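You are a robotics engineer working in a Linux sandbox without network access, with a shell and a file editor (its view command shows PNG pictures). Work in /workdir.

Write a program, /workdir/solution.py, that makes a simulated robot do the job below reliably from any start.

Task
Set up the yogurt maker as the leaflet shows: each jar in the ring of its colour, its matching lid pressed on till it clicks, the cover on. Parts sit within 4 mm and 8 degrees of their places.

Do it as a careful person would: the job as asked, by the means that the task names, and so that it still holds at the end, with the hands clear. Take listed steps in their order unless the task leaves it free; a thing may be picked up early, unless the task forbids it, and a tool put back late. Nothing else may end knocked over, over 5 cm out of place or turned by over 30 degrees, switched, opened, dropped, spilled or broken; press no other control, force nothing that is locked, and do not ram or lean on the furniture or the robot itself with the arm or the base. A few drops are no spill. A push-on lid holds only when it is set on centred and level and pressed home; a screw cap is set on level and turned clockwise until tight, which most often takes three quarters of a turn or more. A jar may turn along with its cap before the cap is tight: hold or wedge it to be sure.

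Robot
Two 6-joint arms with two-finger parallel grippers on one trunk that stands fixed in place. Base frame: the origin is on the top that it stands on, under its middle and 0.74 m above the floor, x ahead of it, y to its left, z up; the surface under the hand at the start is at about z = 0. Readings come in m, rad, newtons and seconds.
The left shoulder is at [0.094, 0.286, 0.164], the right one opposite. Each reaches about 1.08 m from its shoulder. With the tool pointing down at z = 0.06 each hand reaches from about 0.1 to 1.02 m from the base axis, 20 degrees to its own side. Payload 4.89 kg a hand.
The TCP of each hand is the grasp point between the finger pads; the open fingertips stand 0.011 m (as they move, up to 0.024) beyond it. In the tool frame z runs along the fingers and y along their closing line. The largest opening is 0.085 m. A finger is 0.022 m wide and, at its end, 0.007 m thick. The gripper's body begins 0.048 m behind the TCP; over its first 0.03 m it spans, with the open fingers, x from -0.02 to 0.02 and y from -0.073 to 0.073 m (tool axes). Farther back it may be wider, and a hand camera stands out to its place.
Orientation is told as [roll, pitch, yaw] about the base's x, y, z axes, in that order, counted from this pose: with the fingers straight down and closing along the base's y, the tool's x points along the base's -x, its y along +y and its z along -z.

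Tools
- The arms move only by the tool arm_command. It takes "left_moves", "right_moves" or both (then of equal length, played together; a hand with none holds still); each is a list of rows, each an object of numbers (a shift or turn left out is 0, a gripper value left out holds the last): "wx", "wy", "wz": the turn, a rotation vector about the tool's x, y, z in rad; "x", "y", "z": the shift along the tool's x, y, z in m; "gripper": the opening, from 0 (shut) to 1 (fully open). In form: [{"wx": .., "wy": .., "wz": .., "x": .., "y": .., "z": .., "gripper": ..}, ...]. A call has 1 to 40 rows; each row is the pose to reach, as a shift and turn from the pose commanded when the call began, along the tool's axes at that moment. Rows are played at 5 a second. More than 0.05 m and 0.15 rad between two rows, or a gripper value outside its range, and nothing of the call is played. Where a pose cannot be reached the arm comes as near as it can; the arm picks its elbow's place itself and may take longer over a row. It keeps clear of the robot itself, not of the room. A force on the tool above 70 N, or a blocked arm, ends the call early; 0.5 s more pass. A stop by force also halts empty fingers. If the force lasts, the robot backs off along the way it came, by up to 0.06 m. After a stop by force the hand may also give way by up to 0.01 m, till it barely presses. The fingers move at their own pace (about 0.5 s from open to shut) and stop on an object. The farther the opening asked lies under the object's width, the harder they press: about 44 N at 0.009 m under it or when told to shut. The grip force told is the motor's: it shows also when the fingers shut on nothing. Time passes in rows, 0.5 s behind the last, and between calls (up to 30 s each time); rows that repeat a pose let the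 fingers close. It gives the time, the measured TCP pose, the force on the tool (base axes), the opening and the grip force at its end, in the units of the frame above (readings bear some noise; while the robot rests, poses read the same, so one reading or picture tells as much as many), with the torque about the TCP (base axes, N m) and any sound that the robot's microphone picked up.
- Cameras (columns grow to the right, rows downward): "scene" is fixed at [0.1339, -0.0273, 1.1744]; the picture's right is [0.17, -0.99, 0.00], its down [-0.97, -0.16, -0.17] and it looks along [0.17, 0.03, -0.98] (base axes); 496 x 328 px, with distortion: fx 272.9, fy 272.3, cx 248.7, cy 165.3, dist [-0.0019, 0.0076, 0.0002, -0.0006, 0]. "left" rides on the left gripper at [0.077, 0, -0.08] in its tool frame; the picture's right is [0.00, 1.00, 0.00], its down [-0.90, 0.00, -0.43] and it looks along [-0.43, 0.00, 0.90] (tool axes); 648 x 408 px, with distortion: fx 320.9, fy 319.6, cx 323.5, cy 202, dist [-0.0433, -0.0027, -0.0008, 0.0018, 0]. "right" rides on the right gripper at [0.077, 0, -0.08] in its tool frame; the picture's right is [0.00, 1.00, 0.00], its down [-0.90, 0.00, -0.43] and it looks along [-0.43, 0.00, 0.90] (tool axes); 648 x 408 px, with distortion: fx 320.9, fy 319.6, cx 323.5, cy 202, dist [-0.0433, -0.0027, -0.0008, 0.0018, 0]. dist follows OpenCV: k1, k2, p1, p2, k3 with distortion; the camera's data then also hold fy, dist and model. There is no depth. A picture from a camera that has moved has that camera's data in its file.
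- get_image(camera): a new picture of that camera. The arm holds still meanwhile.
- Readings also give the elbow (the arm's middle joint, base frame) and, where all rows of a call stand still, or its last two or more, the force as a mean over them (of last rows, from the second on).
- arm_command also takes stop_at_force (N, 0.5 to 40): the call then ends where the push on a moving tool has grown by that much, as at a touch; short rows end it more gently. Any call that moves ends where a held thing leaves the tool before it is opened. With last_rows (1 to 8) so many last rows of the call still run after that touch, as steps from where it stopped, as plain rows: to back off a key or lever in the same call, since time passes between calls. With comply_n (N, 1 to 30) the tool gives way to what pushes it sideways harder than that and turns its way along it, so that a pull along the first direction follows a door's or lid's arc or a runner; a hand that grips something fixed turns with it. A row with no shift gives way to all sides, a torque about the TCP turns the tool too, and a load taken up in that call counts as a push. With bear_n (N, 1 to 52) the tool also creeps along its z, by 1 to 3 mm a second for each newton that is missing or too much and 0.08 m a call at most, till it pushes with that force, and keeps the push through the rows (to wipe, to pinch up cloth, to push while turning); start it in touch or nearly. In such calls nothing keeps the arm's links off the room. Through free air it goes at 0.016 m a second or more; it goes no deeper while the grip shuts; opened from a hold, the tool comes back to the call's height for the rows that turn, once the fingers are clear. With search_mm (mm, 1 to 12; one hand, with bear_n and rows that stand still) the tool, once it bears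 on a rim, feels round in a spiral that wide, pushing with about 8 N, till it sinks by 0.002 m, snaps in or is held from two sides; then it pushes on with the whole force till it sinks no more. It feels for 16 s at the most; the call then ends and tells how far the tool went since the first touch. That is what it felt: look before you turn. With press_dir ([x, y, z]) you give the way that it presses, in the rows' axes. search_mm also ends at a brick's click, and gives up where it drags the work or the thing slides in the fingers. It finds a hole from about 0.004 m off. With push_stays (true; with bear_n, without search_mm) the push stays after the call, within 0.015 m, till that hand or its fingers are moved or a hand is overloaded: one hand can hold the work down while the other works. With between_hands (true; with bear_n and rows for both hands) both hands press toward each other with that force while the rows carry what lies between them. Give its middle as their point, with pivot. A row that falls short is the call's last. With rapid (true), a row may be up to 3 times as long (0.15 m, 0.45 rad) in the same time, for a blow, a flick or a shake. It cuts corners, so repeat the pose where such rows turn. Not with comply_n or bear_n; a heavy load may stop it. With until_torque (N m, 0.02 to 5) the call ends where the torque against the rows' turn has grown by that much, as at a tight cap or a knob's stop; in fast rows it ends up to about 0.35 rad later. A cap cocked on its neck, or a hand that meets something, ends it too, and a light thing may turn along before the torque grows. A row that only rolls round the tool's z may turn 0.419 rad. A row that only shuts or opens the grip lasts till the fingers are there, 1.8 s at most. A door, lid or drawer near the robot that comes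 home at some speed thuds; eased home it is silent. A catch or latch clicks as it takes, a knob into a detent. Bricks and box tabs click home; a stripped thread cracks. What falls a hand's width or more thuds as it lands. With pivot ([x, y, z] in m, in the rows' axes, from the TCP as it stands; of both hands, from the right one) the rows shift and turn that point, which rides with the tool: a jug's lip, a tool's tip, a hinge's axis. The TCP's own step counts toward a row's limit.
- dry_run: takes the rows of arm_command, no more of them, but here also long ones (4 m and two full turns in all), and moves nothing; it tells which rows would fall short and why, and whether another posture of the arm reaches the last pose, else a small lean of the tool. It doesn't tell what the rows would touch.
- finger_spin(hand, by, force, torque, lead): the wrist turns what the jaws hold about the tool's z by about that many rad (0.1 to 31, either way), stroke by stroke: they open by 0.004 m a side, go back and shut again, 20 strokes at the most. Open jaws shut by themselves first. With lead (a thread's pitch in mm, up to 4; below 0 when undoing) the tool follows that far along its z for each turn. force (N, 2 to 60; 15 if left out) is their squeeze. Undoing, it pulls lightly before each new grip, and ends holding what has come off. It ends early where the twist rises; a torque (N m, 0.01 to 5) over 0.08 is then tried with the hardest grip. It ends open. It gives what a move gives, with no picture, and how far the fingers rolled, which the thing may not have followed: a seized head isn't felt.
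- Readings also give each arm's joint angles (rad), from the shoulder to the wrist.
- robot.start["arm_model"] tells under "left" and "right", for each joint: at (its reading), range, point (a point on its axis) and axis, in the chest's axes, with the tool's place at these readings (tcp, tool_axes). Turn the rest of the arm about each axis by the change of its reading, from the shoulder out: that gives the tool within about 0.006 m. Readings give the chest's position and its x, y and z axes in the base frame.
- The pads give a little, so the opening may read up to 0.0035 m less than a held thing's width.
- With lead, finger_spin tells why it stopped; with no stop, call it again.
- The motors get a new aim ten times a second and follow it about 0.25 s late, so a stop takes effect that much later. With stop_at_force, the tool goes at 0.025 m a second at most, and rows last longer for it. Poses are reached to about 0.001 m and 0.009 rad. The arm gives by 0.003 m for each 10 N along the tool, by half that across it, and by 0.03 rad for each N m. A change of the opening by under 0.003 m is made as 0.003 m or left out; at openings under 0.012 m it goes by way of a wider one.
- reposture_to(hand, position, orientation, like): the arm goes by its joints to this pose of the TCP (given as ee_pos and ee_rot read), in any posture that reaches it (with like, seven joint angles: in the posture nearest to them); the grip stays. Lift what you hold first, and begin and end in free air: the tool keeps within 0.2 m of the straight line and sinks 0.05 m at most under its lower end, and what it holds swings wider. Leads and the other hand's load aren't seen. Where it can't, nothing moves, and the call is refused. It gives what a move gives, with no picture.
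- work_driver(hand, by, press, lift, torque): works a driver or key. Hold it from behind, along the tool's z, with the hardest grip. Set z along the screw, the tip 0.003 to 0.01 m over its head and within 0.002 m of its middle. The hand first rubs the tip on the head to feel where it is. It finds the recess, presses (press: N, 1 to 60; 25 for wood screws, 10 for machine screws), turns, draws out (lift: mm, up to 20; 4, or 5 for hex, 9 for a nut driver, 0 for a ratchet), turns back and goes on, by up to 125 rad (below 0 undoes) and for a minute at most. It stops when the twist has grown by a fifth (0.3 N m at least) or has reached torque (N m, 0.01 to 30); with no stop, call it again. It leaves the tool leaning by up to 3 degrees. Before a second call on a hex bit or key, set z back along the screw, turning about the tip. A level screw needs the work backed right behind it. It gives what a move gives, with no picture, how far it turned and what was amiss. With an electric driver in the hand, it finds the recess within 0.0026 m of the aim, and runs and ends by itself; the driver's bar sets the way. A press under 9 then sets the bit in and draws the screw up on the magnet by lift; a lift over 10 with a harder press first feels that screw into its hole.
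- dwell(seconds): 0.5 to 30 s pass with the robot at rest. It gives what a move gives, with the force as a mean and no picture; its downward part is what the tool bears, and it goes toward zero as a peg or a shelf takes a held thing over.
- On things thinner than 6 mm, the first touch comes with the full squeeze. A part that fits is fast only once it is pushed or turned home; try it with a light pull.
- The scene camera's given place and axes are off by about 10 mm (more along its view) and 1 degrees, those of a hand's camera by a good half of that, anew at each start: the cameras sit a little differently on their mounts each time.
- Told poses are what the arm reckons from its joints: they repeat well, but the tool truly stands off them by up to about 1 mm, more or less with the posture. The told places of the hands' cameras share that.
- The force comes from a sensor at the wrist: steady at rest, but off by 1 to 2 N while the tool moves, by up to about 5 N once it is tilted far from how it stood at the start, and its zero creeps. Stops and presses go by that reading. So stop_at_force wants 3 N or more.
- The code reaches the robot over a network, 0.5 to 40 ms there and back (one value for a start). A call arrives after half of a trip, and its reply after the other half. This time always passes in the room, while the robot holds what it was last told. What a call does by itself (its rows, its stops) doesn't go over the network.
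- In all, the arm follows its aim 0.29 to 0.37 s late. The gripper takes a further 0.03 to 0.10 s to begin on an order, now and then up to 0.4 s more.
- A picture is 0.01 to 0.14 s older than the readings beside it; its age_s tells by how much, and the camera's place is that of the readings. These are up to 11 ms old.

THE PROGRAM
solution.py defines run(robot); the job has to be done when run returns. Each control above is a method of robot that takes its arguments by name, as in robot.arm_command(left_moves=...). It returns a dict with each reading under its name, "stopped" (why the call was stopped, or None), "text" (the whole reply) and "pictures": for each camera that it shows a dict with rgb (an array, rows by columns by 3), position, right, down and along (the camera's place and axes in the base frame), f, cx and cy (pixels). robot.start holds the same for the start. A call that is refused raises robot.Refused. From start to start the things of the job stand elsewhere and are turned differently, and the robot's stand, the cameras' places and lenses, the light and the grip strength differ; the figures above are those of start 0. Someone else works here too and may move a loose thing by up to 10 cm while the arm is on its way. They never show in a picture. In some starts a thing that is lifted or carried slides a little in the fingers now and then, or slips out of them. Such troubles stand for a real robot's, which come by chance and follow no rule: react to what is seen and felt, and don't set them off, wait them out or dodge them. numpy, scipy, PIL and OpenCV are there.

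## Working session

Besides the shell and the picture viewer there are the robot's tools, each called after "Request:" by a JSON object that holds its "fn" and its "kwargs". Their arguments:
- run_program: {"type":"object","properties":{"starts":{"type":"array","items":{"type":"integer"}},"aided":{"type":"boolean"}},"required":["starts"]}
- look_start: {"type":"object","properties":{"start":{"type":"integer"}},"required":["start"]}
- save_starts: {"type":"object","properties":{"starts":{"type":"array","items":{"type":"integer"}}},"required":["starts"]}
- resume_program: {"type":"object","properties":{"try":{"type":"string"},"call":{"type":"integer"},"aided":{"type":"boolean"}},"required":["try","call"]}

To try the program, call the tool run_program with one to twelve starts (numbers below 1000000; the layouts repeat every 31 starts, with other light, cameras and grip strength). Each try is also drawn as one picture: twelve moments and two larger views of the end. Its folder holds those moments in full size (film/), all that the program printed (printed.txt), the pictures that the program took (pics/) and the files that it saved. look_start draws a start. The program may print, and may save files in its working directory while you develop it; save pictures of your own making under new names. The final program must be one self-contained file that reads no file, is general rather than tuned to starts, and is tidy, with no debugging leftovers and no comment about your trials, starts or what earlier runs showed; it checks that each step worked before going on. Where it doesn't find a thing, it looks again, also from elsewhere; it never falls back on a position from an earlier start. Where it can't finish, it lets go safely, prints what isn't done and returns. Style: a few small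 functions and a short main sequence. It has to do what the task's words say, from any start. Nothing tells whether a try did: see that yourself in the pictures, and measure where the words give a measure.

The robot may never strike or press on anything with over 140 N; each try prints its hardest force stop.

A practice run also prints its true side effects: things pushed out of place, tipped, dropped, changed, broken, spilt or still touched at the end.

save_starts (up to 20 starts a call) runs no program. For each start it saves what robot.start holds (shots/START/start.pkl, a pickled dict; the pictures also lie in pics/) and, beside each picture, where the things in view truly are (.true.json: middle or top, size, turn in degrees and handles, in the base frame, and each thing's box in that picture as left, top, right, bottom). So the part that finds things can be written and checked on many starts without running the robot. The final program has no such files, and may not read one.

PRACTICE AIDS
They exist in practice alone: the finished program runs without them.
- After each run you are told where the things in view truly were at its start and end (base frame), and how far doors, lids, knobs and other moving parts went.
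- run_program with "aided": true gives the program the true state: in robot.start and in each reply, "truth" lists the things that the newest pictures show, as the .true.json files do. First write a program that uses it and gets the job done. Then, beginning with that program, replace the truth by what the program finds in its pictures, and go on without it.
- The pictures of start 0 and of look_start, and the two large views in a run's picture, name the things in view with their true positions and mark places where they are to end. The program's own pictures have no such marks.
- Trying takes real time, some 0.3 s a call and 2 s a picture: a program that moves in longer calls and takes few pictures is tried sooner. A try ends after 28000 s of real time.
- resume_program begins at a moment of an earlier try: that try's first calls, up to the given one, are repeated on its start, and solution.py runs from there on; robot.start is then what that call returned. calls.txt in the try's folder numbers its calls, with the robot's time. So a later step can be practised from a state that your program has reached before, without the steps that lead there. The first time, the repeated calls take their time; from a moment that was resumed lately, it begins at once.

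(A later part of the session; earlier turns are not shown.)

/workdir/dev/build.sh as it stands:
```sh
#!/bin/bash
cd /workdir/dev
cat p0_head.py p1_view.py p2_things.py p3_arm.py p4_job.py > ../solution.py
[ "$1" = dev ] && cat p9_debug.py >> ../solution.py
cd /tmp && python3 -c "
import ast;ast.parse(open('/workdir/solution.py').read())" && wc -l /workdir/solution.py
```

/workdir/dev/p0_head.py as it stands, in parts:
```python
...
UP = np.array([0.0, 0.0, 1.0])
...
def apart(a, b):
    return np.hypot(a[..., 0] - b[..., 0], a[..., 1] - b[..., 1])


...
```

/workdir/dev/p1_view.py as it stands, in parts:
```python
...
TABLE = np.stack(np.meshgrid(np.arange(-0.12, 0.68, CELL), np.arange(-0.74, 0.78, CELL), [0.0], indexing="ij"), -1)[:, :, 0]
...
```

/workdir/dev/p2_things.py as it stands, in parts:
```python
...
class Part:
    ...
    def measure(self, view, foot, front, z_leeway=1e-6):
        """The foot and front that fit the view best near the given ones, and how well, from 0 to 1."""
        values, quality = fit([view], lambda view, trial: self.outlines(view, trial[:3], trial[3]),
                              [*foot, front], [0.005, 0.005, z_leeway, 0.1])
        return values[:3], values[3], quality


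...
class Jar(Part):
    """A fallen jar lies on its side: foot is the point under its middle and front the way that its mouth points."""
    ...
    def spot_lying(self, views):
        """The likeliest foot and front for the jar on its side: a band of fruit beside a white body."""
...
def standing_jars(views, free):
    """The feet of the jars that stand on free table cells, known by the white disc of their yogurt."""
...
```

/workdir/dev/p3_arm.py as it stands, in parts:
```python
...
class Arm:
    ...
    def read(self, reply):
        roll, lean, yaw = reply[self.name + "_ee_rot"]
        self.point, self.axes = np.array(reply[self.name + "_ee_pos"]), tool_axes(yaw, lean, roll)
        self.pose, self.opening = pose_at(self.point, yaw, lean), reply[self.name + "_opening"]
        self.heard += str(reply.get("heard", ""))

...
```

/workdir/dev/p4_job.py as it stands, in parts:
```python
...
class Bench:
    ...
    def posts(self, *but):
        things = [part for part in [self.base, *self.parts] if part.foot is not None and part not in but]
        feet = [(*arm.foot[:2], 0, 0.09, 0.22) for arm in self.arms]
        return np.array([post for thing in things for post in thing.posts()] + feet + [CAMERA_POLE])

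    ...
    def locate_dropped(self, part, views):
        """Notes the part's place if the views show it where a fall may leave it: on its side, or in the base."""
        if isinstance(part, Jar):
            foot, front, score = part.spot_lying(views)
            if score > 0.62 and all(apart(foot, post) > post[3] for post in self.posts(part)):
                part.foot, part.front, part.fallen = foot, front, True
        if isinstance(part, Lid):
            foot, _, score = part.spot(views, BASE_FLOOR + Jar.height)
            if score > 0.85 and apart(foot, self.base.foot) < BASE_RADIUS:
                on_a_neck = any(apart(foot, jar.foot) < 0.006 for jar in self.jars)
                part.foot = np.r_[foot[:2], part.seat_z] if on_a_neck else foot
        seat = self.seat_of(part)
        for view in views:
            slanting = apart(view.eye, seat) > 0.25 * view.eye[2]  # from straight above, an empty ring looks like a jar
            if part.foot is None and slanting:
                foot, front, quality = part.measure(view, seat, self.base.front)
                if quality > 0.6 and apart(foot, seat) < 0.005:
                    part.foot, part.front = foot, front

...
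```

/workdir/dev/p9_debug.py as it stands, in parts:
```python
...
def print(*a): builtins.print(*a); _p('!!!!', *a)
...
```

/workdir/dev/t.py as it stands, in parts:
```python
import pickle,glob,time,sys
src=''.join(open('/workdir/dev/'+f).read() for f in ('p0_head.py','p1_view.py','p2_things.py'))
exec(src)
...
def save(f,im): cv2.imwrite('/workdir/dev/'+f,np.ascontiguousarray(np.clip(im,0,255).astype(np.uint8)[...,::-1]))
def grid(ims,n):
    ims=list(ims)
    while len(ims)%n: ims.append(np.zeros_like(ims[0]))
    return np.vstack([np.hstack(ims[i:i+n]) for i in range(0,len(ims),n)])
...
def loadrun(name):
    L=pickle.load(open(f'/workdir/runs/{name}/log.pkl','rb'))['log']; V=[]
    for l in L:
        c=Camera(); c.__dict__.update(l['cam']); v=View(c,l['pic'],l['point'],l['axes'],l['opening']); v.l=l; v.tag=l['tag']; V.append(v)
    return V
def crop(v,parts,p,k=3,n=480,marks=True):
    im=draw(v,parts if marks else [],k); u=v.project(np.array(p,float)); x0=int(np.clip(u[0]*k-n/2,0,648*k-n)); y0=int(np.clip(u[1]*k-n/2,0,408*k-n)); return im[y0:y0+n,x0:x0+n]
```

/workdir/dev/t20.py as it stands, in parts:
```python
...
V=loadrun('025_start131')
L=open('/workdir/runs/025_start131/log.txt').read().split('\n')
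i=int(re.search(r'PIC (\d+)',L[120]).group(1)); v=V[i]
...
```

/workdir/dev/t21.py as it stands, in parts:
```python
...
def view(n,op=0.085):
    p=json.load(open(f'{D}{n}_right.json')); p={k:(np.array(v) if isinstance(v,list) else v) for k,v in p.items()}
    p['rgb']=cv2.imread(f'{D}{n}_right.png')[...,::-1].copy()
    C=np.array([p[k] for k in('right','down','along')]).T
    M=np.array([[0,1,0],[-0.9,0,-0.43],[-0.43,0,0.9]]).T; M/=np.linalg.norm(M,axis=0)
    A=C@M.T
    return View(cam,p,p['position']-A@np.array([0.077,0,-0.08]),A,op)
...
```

```bash
cd /workdir/dev; cat > t22.py <<'E'
from t import *
import re
rows=[];ims=[]
for d in sorted(glob.glob('/workdir/runs/02[23]_*')):
    V=loadrun(d.split('/')[-1]); L=open(d+'/log.txt').read().split('\n'); pics=[]
    for k,l in enumerate(L):
        m=re.match(r'  PIC (\d+) (\S+)',l)
        if m: pics.append(int(m.group(1))) if 'search' in m.group(2) else pics.clear()
        m=re.match(r'   spot_lying \((\w+) jar\) -> \(\[(.*)\] (\S+) (\S+)\)',l)
        if m:
            vs=[V[i] for i in pics]; pics=[]
            if float(m.group(4))<0.5: continue
            j=Jar(m.group(1)); f=np.array(m.group(2).split(),float); fr=float(m.group(3))
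            feet=[x for x in standing_jars(vs,apart(TABLE,f)<0.045)]
            j.fallen=True; ql=max(j.measure(v,f,fr)[2] for v in vs); j.fallen=False
            qs=max([j.measure(v,x,0)[2] for v in vs for x in feet],default=0)
            # the close look that follows
            nxt=next((x for x in L[k:k+14] if re.match(r'  PIC \d+ \S*pick_up',x)),None); cl=''
            if nxt and float(m.group(4))>0.62:
                v=V[int(nxt.split()[1])]; feet=standing_jars([v],apart(TABLE,f)<0.045)
                j.fallen=True; a=j.measure(v,f,fr)[2]; j.fallen=False; b=max([j.measure(v,x,0)[2] for x in feet],default=0); cl=f'close lying {a:.2f} standing {b:.2f}'
            v=min(vs,key=lambda v:apart(v.eye,f)); im=crop(v,[],f+0.03*UP,2,150,False).copy(); cv2.putText(im,str(len(ims)),(2,14),0,0.5,(255,255,0),1); ims.append(im)
            print(len(ims)-1,d[-11:],j.colour,len(vs),'score',m.group(4),f'lying {ql:.2f} standing {qs:.2f}',cl,flush=True)
save('a.png',grid(ims,10))
E
python3 t22.py
```

```text
0 022_start42 purple 1 score 0.9325 lying 0.87 standing 0.00 close lying 0.78 standing 0.00
1 022_start42 purple 1 score 0.5341 lying 0.55 standing 0.00 
2 022_start42 purple 1 score 0.5954 lying 0.47 standing 0.00 
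3 022_start42 yellow 1 score 0.8027 lying 0.78 standing 0.00 close lying 0.57 standing 0.00
4 022_start42 orange 1 score 0.8042 lying 0.85 standing 0.00 close lying 0.83 standing 0.00
5 022_start42 orange 1 score 0.538 lying 0.50 standing 0.00 
6 022_start42 orange 1 score 0.5021 lying 0.30 standing 0.00 
7 022_start42 orange 3 score 0.544 lying 0.53 standing 0.62 
8 022_start42 orange 3 score 0.5112 lying 0.53 standing 0.00 
9 022_start42 green 1 score 0.8483 lying 0.90 standing 0.00 close lying 0.85 standing 0.00
10 022_start42 red 1 score 0.6632 lying 0.88 standing 0.00 close lying 0.68 standing 0.00
11 022_start42 red 1 score 0.8285 lying 1.00 standing 0.00 close lying 0.73 standing 0.00
12 022_start52 purple 1 score 0.8852 lying 0.88 standing 0.57 close lying 0.83 standing 0.53
13 022_start52 purple 3 score 0.7154 lying 0.58 standing 0.93 close lying 0.00 standing 0.00
14 022_start52 purple 3 score 0.6938 lying 0.62 standing 0.96 close lying 0.00 standing 0.00
15 022_start52 purple 3 score 0.6987 lying 0.58 standing 0.94 close lying 0.00 standing 0.00
16 022_start52 green 3 score 0.6739 lying 0.58 standing 0.85 close lying 0.00 standing 0.00
17 022_start52 red 1 score 0.7386 lying 0.85 standing 0.00 close lying 0.72 standing 0.00
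18 022_start52 red 1 score 0.7868 lying 0.83 standing 0.43 close lying 0.67 standing 0.32
19 022_start52 red 1 score 0.7636 lying 0.88 standing 0.36 close lying 0.78 standing 0.29
20 022_start52 red 1 score 0.7957 lying 0.82 standing 0.00 close lying 0.67 standing 0.00
21 022_start52 orange 1 score 0.793 lying 0.88 standing 0.54 close lying 0.77 standing 0.00
22 022_start52 orange 1 score 0.5447 lying 0.48 standing 0.68 
23 022_start52 yellow 1 score 0.8734 lying 0.87 standing 0.00 close lying 0.82 standing 0.00
24 022_start52 purple 3 score 0.5662 lying 0.80 standing 0.62 
25 022_start52 red 1 score 0.8257 lying 0.83 standing 0.44 close lying 0.67 standing 0.00
26 022_start57 purple 1 score 0.9737 lying 0.85 standing 0.42 close lying 0.83 standing 0.00
27 022_start57 purple 1 score 0.9673 lying 0.78 standing 0.40 close lying 0.72 standing 0.54
28 022_start57 yellow 1 score 0.8405 lying 0.82 standing 0.00 close lying 0.72 standing 0.00
29 022_start57 green 1 score 0.868 lying 0.70 standing 0.00 close lying 0.65 standing 0.00
30 022_start57 green 1 score 0.9479 lying 0.85 standing 0.00 close lying 0.70 standing 0.00
31 022_start57 red 1 score 0.7431 lying 0.82 standing 0.00 close lying 0.72 standing 0.00
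32 022_start57 red 1 score 0.6323 lying 0.48 standing 0.00 close lying 0.00 standing 0.00
33 022_start57 orange 1 score 0.732 lying 0.85 standing 0.00 close lying 0.82 standing 0.00
34 022_start61 purple 1 score 0.8587 lying 0.88 standing 0.00 close lying 0.77 standing 0.00
35 022_start61 purple 1 score 0.9942 lying 0.78 standing 0.53 close lying 0.80 standing 0.00
36 022_start61 purple 1 score 0.9862 lying 0.72 standing 0.00 close lying 0.60 standing 0.00
37 022_start61 purple 3 score 0.6168 lying 0.75 standing 0.86 
38 022_start61 green 1 score 0.9028 lying 0.90 standing 0.00 close lying 0.82 standing 0.00
39 022_start61 green 1 score 0.8254 lying 0.87 standing 0.00 close lying 0.57 standing 0.00
40 022_start61 green 1 score 0.959 lying 0.88 standing 0.00 close lying 0.78 standing 0.00
41 022_start61 yellow 1 score 0.849 lying 0.87 standing 0.00 close lying 0.78 standing 0.00
42 022_start61 red 1 score 0.9783 lying 0.87 standing 0.00 close lying 0.72 standing 0.00
43 022_start61 red 1 score 0.973 lying 0.72 standing 0.00 close lying 0.72 standing 0.00
44 022_start61 orange 1 score 0.7226 lying 0.87 standing 0.00 close lying 0.73 standing 0.44
45 023_start42 purple 1 score 0.9136 lying 0.90 standing 0.00 close lying 0.73 standing 0.00
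46 023_start42 purple 1 score 0.5731 lying 0.44 standing 0.00 
47 023_start42 purple 1 score 0.6117 lying 0.47 standing 0.00 
48 023_start42 yellow 1 score 0.9028 lying 0.68 standing 0.00 close lying 0.63 standing 0.00
49 023_start42 orange 1 score 0.6929 lying 0.68 standing 0.51 close lying 0.62 standing 0.36
50 023_start42 orange 1 score 0.5004 lying 0.30 standing 0.78 
51 023_start42 orange 1 score 0.6228 lying 0.52 standing 0.44 close lying 0.00 standing 0.00
52 023_start42 green 1 score 0.81 lying 0.88 standing 0.00 close lying 0.82 standing 0.00
53 023_start42 red 1 score 0.8054 lying 0.87 standing 0.00 close lying 0.68 standing 0.00
54 023_start42 red 1 score 0.824 lying 0.90 standing 0.00 close lying 0.70 standing 0.00
55 023_start42 red 3 score 0.589 lying 0.90 standing 1.00 
56 023_start61 purple 1 score 0.8379 lying 0.87 standing 0.00 close lying 0.75 standing 0.00
57 023_start61 green 1 score 0.8929 lying 0.87 standing 0.00 close lying 0.70 standing 0.44
58 023_start61 green 3 score 0.8011 lying 0.70 standing 1.00 close lying 0.50 standing 0.81
59 023_start61 green 1 score 0.9826 lying 0.85 standing 0.00 close lying 0.68 standing 0.00
60 023_start61 yellow 1 score 0.7891 lying 0.85 standing 0.00 close lying 0.85 standing 0.00
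61 023_start61 red 1 score 0.8211 lying 0.90 standing 0.00 close lying 0.73 standing 0.00
62 023_start61 orange 1 score 0.6787 lying 0.83 standing 0.00 close lying 0.75 standing 0.00
63 023_start62 purple 1 score 0.9574 lying 0.83 standing 0.00 
64 023_start62 purple 1 score 0.8947 lying 0.85 standing 0.00 close lying 0.77 standing 0.42
65 023_start62 yellow 1 score 0.8238 lying 0.97 standing 0.00 close lying 0.60 standing 0.00
66 023_start62 yellow 1 score 0.9222 lying 0.83 standing 0.00 close lying 0.70 standing 0.00
67 023_start62 red 1 score 0.8532 lying 0.88 standing 0.00 close lying 0.68 standing 0.40
68 023_start62 red 1 score 0.8941 lying 0.87 standing 0.00 close lying 0.80 standing 0.00
69 023_start62 red 1 score 0.5562 lying 0.52 standing 0.51 
70 023_start62 red 3 score 0.5988 lying 0.70 standing 1.00 
71 023_start62 green 1 score 0.7367 lying 0.88 standing 0.00 close lying 0.75 standing 0.00
72 023_start62 orange 1 score 0.6346 lying 0.70 standing 0.00 close lying 0.63 standing 0.38
73 023_start62 orange 1 score 0.5152 lying 0.52 standing 0.65 
74 023_start63 purple 1 score 0.5578 lying 0.42 standing 0.00 
75 023_start63 green 1 score 0.8913 lying 0.85 standing 0.00 close lying 0.70 standing 0.00
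76 023_start63 green 1 score 0.5246 lying 0.60 standing 0.61 
77 023_start63 green 1 score 0.6127 lying 0.65 standing 0.00 
78 023_start63 orange 1 score 0.7544 lying 0.87 standing 0.00 close lying 0.73 standing 0.00
79 023_start63 red 1 score 0.9989 lying 0.68 standing 0.00 close lying 0.62 standing 0.00
```

View /workdir/dev/a.png

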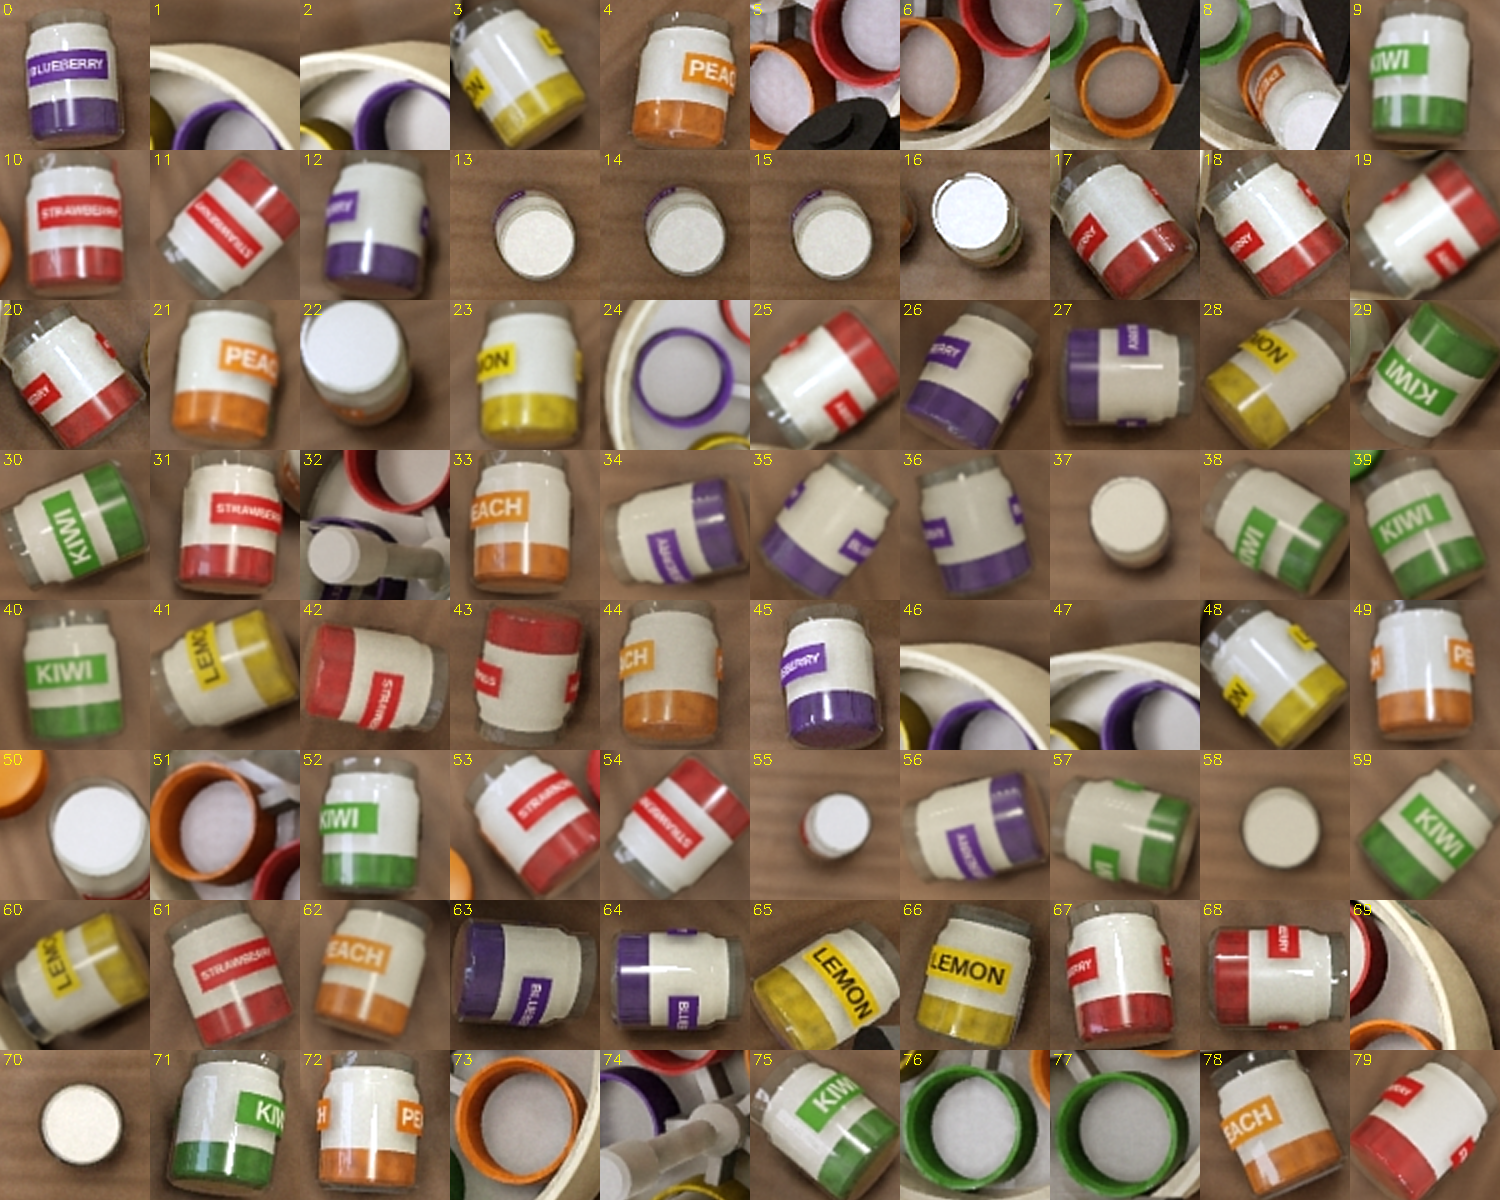

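```bash
cd /workdir/dev; cp cand_027.py good_027.py; python3 - <<'E'
s=open('p4_job.py').read()
def rep(a,b):
    global s
    assert s.count(a)==1,a
    s=s.replace(a,b)
rep('''            if score > 0.62 and all(apart(foot, post) > post[3] for post in self.posts(part)):
''','''            vacant = all(apart(foot, post) > post[3] for post in self.posts(part))
            if score > 0.62 and vacant and not jar_stands_at(views, foot):
''')
open('p4_job.py','w').write(s)
s=open('p2_things.py').read()
s=s.rstrip('\n')+'''


def jar_stands_at(views, place):
    feet = standing_jars(views, apart(TABLE, place) < 0.025)
    return any(Jar().measure(view, foot, 0.0)[2] > 0.65 for view in views for foot in feet)
'''
open('p2_things.py','w').write(s)
E
tail -8 p2_things.py; head -4 p3_arm.py
cat > t23.py <<'E'
from t import *
import re
n=0; out=[]
for d in sorted(glob.glob('/workdir/runs/02[23]_*')):
    V=loadrun(d.split('/')[-1]); L=open(d+'/log.txt').read().split('\n'); pics=[]
    for k,l in enumerate(L):
        m=re.match(r'  PIC (\d+) (\S+)',l)
        if m: pics.append(int(m.group(1))) if 'search' in m.group(2) else pics.clear()
        m=re.match(r'   spot_lying \((\w+) jar\) -> \(\[(.*)\] (\S+) (\S+)\)',l)
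        if m:
            vs=[V[i] for i in pics]; pics=[]
            if float(m.group(4))<0.5: continue
            if jar_stands_at(vs,np.array(m.group(2).split(),float)): out.append(n)
            n+=1
print('vetoed',out)
E
python3 t23.py; cat >> t21.py <<'E'
V=[view(n) for n in ('123','126','128')]; print('veto in 137:',jar_stands_at(V,j.spot_lying(V)[0]))
E
python3 t21.py | tail -1
```

```text
        feet.append(peak(votes)[0])
        votes[apart(TABLE, feet[-1]) < 0.045] = 0
    return feet


def jar_stands_at(views, place):
    feet = standing_jars(views, apart(TABLE, place) < 0.025)
    return any(Jar().measure(view, foot, 0.0)[2] > 0.65 for view in views for foot in feet)


# ---------------------------------------------------------------- the arms

vetoed [13, 14, 15, 16, 22, 37, 50, 55, 58, 70, 73]
veto in 137: True
```

```bash
cd /workdir/dev; ./build.sh; cp ../solution.py cand_028.py; ./build.sh dev; cat xd_faults.py >> ../solution.py
```

```text
1164 /workdir/solution.py
1217 /workdir/solution.py
```

Request:
{"fn": "run_program", "kwargs": {"starts": [66,71,75,83]}}

```text
start 66: the program ran to its end; ended at 850 s after 605 calls; force stops 0; side effects: none; picture: runs/028_start66/film.png
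truly, at the start (base frame, m): yogurt maker base middle [0.336, -0.071, 0.029], turned -94.0 degrees; jar carrier middle [0.421, 0.398, 0.039], turned -13.0 degrees; strawberry yogurt jar middle [0.278, 0.223, 0.033], turned 84.0 degrees; blueberry yogurt jar middle [0.247, 0.397, 0.033], turned 69.0 degrees; lemon yogurt jar middle [0.508, 0.072, 0.033], turned -45.0 degrees; kiwi yogurt jar middle [0.177, 0.215, 0.033], turned 1.0 degrees; peach yogurt jar middle [0.514, 0.171, 0.033], turned -7.0 degrees; dome cover middle [0.552, -0.334, 0.043], turned 20.0 degrees; red jar lid middle [0.24, -0.42, 0.007], turned 77.0 degrees; purple jar lid middle [0.105, -0.015, 0.007], turned -144.0 degrees; yellow jar lid middle [0.309, -0.266, 0.007], turned 57.0 degrees; green jar lid middle [0.143, -0.207, 0.007], turned -163.0 degrees; orange jar lid middle [0.339, -0.366, 0.007], turned 42.0 degrees; leaflet middle [0.707, 0.065, 0.133], turned -92.0 degrees
truly, at the end (base frame, m): yogurt maker base middle [0.336, -0.071, 0.029], turned -94.0 degrees; jar carrier middle [0.33, -0.07, 0.065], turned -94.0 degrees; strawberry yogurt jar middle [0.274, -0.066, 0.059], turned -141.0 degrees; blueberry yogurt jar middle [0.313, -0.129, 0.059], turned 71.0 degrees; lemon yogurt jar middle [0.384, -0.111, 0.059], turned -80.0 degrees; kiwi yogurt jar middle [0.389, -0.038, 0.059], turned 59.0 degrees; peach yogurt jar middle [0.321, -0.009, 0.059], turned 116.0 degrees; dome cover middle [0.336, -0.071, 0.093], turned 65.0 degrees; red jar lid middle [0.274, -0.066, 0.089], turned -103.0 degrees; purple jar lid middle [0.313, -0.129, 0.089], turned 126.0 degrees; yellow jar lid middle [0.384, -0.111, 0.089], turned 85.0 degrees; green jar lid middle [0.389, -0.038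, 0.089], turned -68.0 degrees; orange jar lid middle [0.321, -0.009, 0.089], turned 32.0 degrees
carrier: it slipped out of the fingers
purple jar: it slipped out of the fingers
red jar: it slipped out of the fingers
green jar: it slipped out of the fingers
orange jar: it slipped out of the fingers
yellow jar: it slipped out of the fingers
red lid: it slipped out of the fingers
orange lid: it slipped out of the fingers
yellow lid: it slipped out of the fingers
green lid: it slipped out of the fingers
purple lid: it slipped out of the fingers
The yogurt maker is set up.

start 71: the program ran to its end; ended at 1221 s after 825 calls; force stops 0; side effects: none; picture: runs/028_start71/film.png
truly, at the start (base frame, m): yogurt maker base middle [0.308, 0.004, 0.029], turned 89.0 degrees; jar carrier middle [0.407, 0.258, 0.039], turned -69.0 degrees; strawberry yogurt jar middle [0.242, 0.197, 0.033], turned -72.0 degrees; blueberry yogurt jar middle [0.376, 0.425, 0.033], turned 28.0 degrees; lemon yogurt jar middle [0.216, 0.428, 0.033], turned -144.0 degrees; kiwi yogurt jar middle [0.074, 0.217, 0.033], turned 31.0 degrees; peach yogurt jar middle [0.235, -0.197, 0.033], turned -173.0 degrees; dome cover middle [0.436, -0.25, 0.043], turned -90.0 degrees; red jar lid middle [0.173, -0.293, 0.007], turned -164.0 degrees; purple jar lid middle [0.132, -0.083, 0.007], turned 46.0 degrees; yellow jar lid middle [0.267, -0.289, 0.007], turned 47.0 degrees; green jar lid middle [0.272, -0.419, 0.007], turned -91.0 degrees; orange jar lid middle [0.385, -0.447, 0.007], turned -178.0 degrees; leaflet middle [0.661, 0.037, 0.133], turned -89.0 degrees
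truly, at the end (base frame, m): yogurt maker base middle [0.308, 0.003, 0.029], turned 89.0 degrees; jar carrier middle [0.314, 0.003, 0.065], turned 90.0 degrees; strawberry yogurt jar middle [0.371, 0.002, 0.059], turned 65.0 degrees; blueberry yogurt jar middle [0.328, 0.063, 0.059], turned -176.0 degrees; lemon yogurt jar middle [0.258, 0.04, 0.059], turned 168.0 degrees; kiwi yogurt jar middle [0.258, -0.034, 0.059], turned 49.0 degrees; peach yogurt jar middle [0.329, -0.058, 0.059], turned -167.0 degrees; dome cover middle [0.309, 0.003, 0.093], turned -90.0 degrees; red jar lid middle [0.371, 0.002, 0.089], turned -9.0 degrees; purple jar lid middle [0.328, 0.063, 0.089], turned 97.0 degrees; yellow jar lid middle [0.258, 0.04, 0.089], turned 154.0 degrees; green jar lid middle [0.258, -0.034, 0.089], turned -144.0 degrees; orange jar lid middle [0.329, -0.058, 0.089], turned 44.0 degrees
(fault) base belief shifted before red jar
yellow jar: it slipped out of the fingers
yellow jar: the base is not where it was
purple jar: it slipped out of the fingers
green jar: it slipped out of the fingers
red jar: it slipped out of the fingers
orange jar: it slipped out of the fingers
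(fault) base belief shifted before red lid
orange lid: it slipped out of the fingers
orange lid: the base is not where it was
green lid: it slipped out of the fingers
red lid: it slipped out of the fingers
yellow lid: it slipped out of the fingers
purple lid: it slipped out of the fingers
The yogurt maker is set up.

start 75: the program ran to its end; ended at 1255 s after 883 calls; force stops 0; side effects: none; picture: runs/028_start75/film.png
truly, at the start (base frame, m): yogurt maker base middle [0.427, 0.01, 0.029], turned -103.0 degrees; jar carrier middle [0.45, 0.432, 0.039], turned -167.0 degrees; strawberry yogurt jar middle [0.325, 0.265, 0.033], turned -12.0 degrees; blueberry yogurt jar middle [0.197, 0.27, 0.033], turned 24.0 degrees; lemon yogurt jar middle [0.154, 0.076, 0.033], turned -95.0 degrees; peach yogurt jar middle [0.059, 0.094, 0.033], turned 12.0 degrees; dome cover middle [0.454, -0.427, 0.043], turned -5.0 degrees; red jar lid middle [0.324, -0.171, 0.007], turned -103.0 degrees; purple jar lid middle [0.158, -0.274, 0.007], turned -122.0 degrees; yellow jar lid middle [0.237, 0.014, 0.007], turned -153.0 degrees; green jar lid middle [0.229, -0.175, 0.007], turned 11.0 degrees; orange jar lid middle [0.126, -0.055, 0.007], turned 84.0 degrees; leaflet middle [0.708, 0.003, 0.133], turned -89.0 degrees
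truly, at the end (base frame, m): yogurt maker base middle [0.427, 0.01, 0.029], turned -103.0 degrees; jar carrier middle [0.422, 0.011, 0.065], turned -103.0 degrees; strawberry yogurt jar middle [0.366, 0.024, 0.059], turned -115.0 degrees; blueberry yogurt jar middle [0.396, -0.044, 0.059], turned -53.0 degrees; lemon yogurt jar middle [0.469, -0.039, 0.059], turned 156.0 degrees; kiwi yogurt jar middle [0.486, 0.034, 0.059], turned -38.0 degrees; peach yogurt jar middle [0.422, 0.072, 0.059], turned -43.0 degrees; dome cover middle [0.427, 0.01, 0.093], turned -29.0 degrees; red jar lid middle [0.366, 0.024, 0.089], turned -73.0 degrees; purple jar lid middle [0.396, -0.044, 0.089], turned -81.0 degrees; yellow jar lid middle [0.469, -0.039, 0.089], turned -157.0 degrees; green jar lid middle [0.486, 0.034, 0.089], turned 104.0 degrees; orange jar lid middle [0.422, 0.072, 0.089], turned 64.0 degrees
carrier: it slipped out of the fingers
green jar: it slipped out of the fingers
green jar: it slipped out of the fingers
purple jar: it slipped out of the fingers
red jar: it slipped out of the fingers
orange jar: it slipped out of the fingers
orange jar: it slipped out of the fingers
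yellow jar: it slipped out of the fingers
(fault) base belief shifted before red lid
purple lid: it slipped out of the fingers
purple lid: the base is not where it was
green lid: it slipped out of the fingers
red lid: it slipped out of the fingers
orange lid: it slipped out of the fingers
yellow lid: it slipped out of the fingers
(fault) base belief shifted before cover
cover: it slipped out of the fingers
cover: the base is not where it was
The yogurt maker is set up.

start 83: the program ran to its end; ended at 1125 s after 775 calls; force stops 0; side effects: none; picture: runs/028_start83/film.png
truly, at the start (base frame, m): yogurt maker base middle [0.336, -0.088, 0.029], turned -85.0 degrees; jar carrier middle [0.486, 0.205, 0.039], turned 71.0 degrees; strawberry yogurt jar middle [0.303, 0.12, 0.033], turned -93.0 degrees; blueberry yogurt jar middle [0.284, 0.29, 0.033], turned -136.0 degrees; lemon yogurt jar middle [0.223, 0.086, 0.033], turned 94.0 degrees; kiwi yogurt jar middle [0.147, 0.185, 0.033], turned 173.0 degrees; peach yogurt jar middle [0.148, 0.104, 0.033], turned -90.0 degrees; dome cover middle [0.448, -0.358, 0.043], turned -2.0 degrees; purple jar lid middle [0.211, -0.373, 0.007], turned 126.0 degrees; yellow jar lid middle [0.27, -0.515, 0.007], turned -145.0 degrees; orange jar lid middle [0.248, -0.278, 0.007], turned -26.0 degrees; leaflet middle [0.681, -0.211, 0.133], turned -92.0 degrees
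truly, at the end (base frame, m): yogurt maker base middle [0.337, -0.088, 0.029], turned -85.0 degrees; jar carrier middle [0.331, -0.089, 0.065], turned -86.0 degrees; strawberry yogurt jar middle [0.273, -0.094, 0.059], turned 25.0 degrees; blueberry yogurt jar middle [0.322, -0.15, 0.059], turned 162.0 degrees; lemon yogurt jar middle [0.391, -0.122, 0.059], turned -172.0 degrees; kiwi yogurt jar middle [0.385, -0.049, 0.059], turned 155.0 degrees; peach yogurt jar middle [0.313, -0.029, 0.059], turned 61.0 degrees; dome cover middle [0.337, -0.089, 0.093], turned 20.0 degrees; red jar lid middle [0.273, -0.094, 0.089], turned 22.0 degrees; purple jar lid middle [0.322, -0.15, 0.089], turned 159.0 degrees; yellow jar lid middle [0.391, -0.122, 0.089], turned -133.0 degrees; green jar lid middle [0.385, -0.049, 0.089], turned 96.0 degrees; orange jar lid middle [0.313, -0.029, 0.089], turned -27.0 degrees
(fault) base belief shifted before carrier
carrier: it slipped out of the fingers
carrier: the base is not where it was
purple jar: it slipped out of the fingers
green jar: it slipped out of the fingers
red jar: it slipped out of the fingers
orange jar: it slipped out of the fingers
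yellow jar: it slipped out of the fingers
(fault) base belief shifted before red lid
red lid: it slipped out of the fingers
red lid: the base is not where it was
green lid: it slipped out of the fingers
orange lid: it slipped out of the fingers
purple lid: it slipped out of the fingers
yellow lid: it slipped out of the fingers
cover: it slipped out of the fingers
The yogurt maker is set up.
```

```bash
cd /workdir/dev; ./build.sh; cmp ../solution.py cand_028.py && echo same; grep -nE "development|pickle|open\(|truth|trial[s ]|start [0-9]" ../solution.py | grep -v "trial\[" | head; grep -n "#" ../solution.py | grep -v -- "-----"
```

```text
1164 /workdir/solution.py
same
17:YAWS, LEANS = np.arange(16) * np.pi / 8, (0, 0.15, 0.3, 0.45, -0.15, -0.3, -0.45)  # how a hand may take a part
19:COLOURS = ["red", "purple", "yellow", "green", "orange"]  # the rings, anticlockwise from the base's label
23:YOGURT = [(0.0235, 0.019), (0.0235, 0.052), (0.0213, 0.058)]  # radius and height of the edges of a jar's white filling
67:TINTS = {  # hue and its tolerance in degrees, least saturation, least chroma
489:CLEAR_Z = 0.125  # whatever is above this height passes over all the parts
644:SURVEY = [(0.37, 0.40, 0.44, 0, 0.42), (0.30, 0.10, 0.46, 0, 0.44), (0.28, -0.24, 0.34, 0, 0.44)]  # for the left arm
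785:            slanting = apart(view.eye, seat) > 0.25 * view.eye[2]  # from straight above, an empty ring looks like a jar
1002:        aside = np.r_[0.025 * heading(pose[3]), 0, 0] * bool(part.colour)  # lets the camera see past a jar or lid
```

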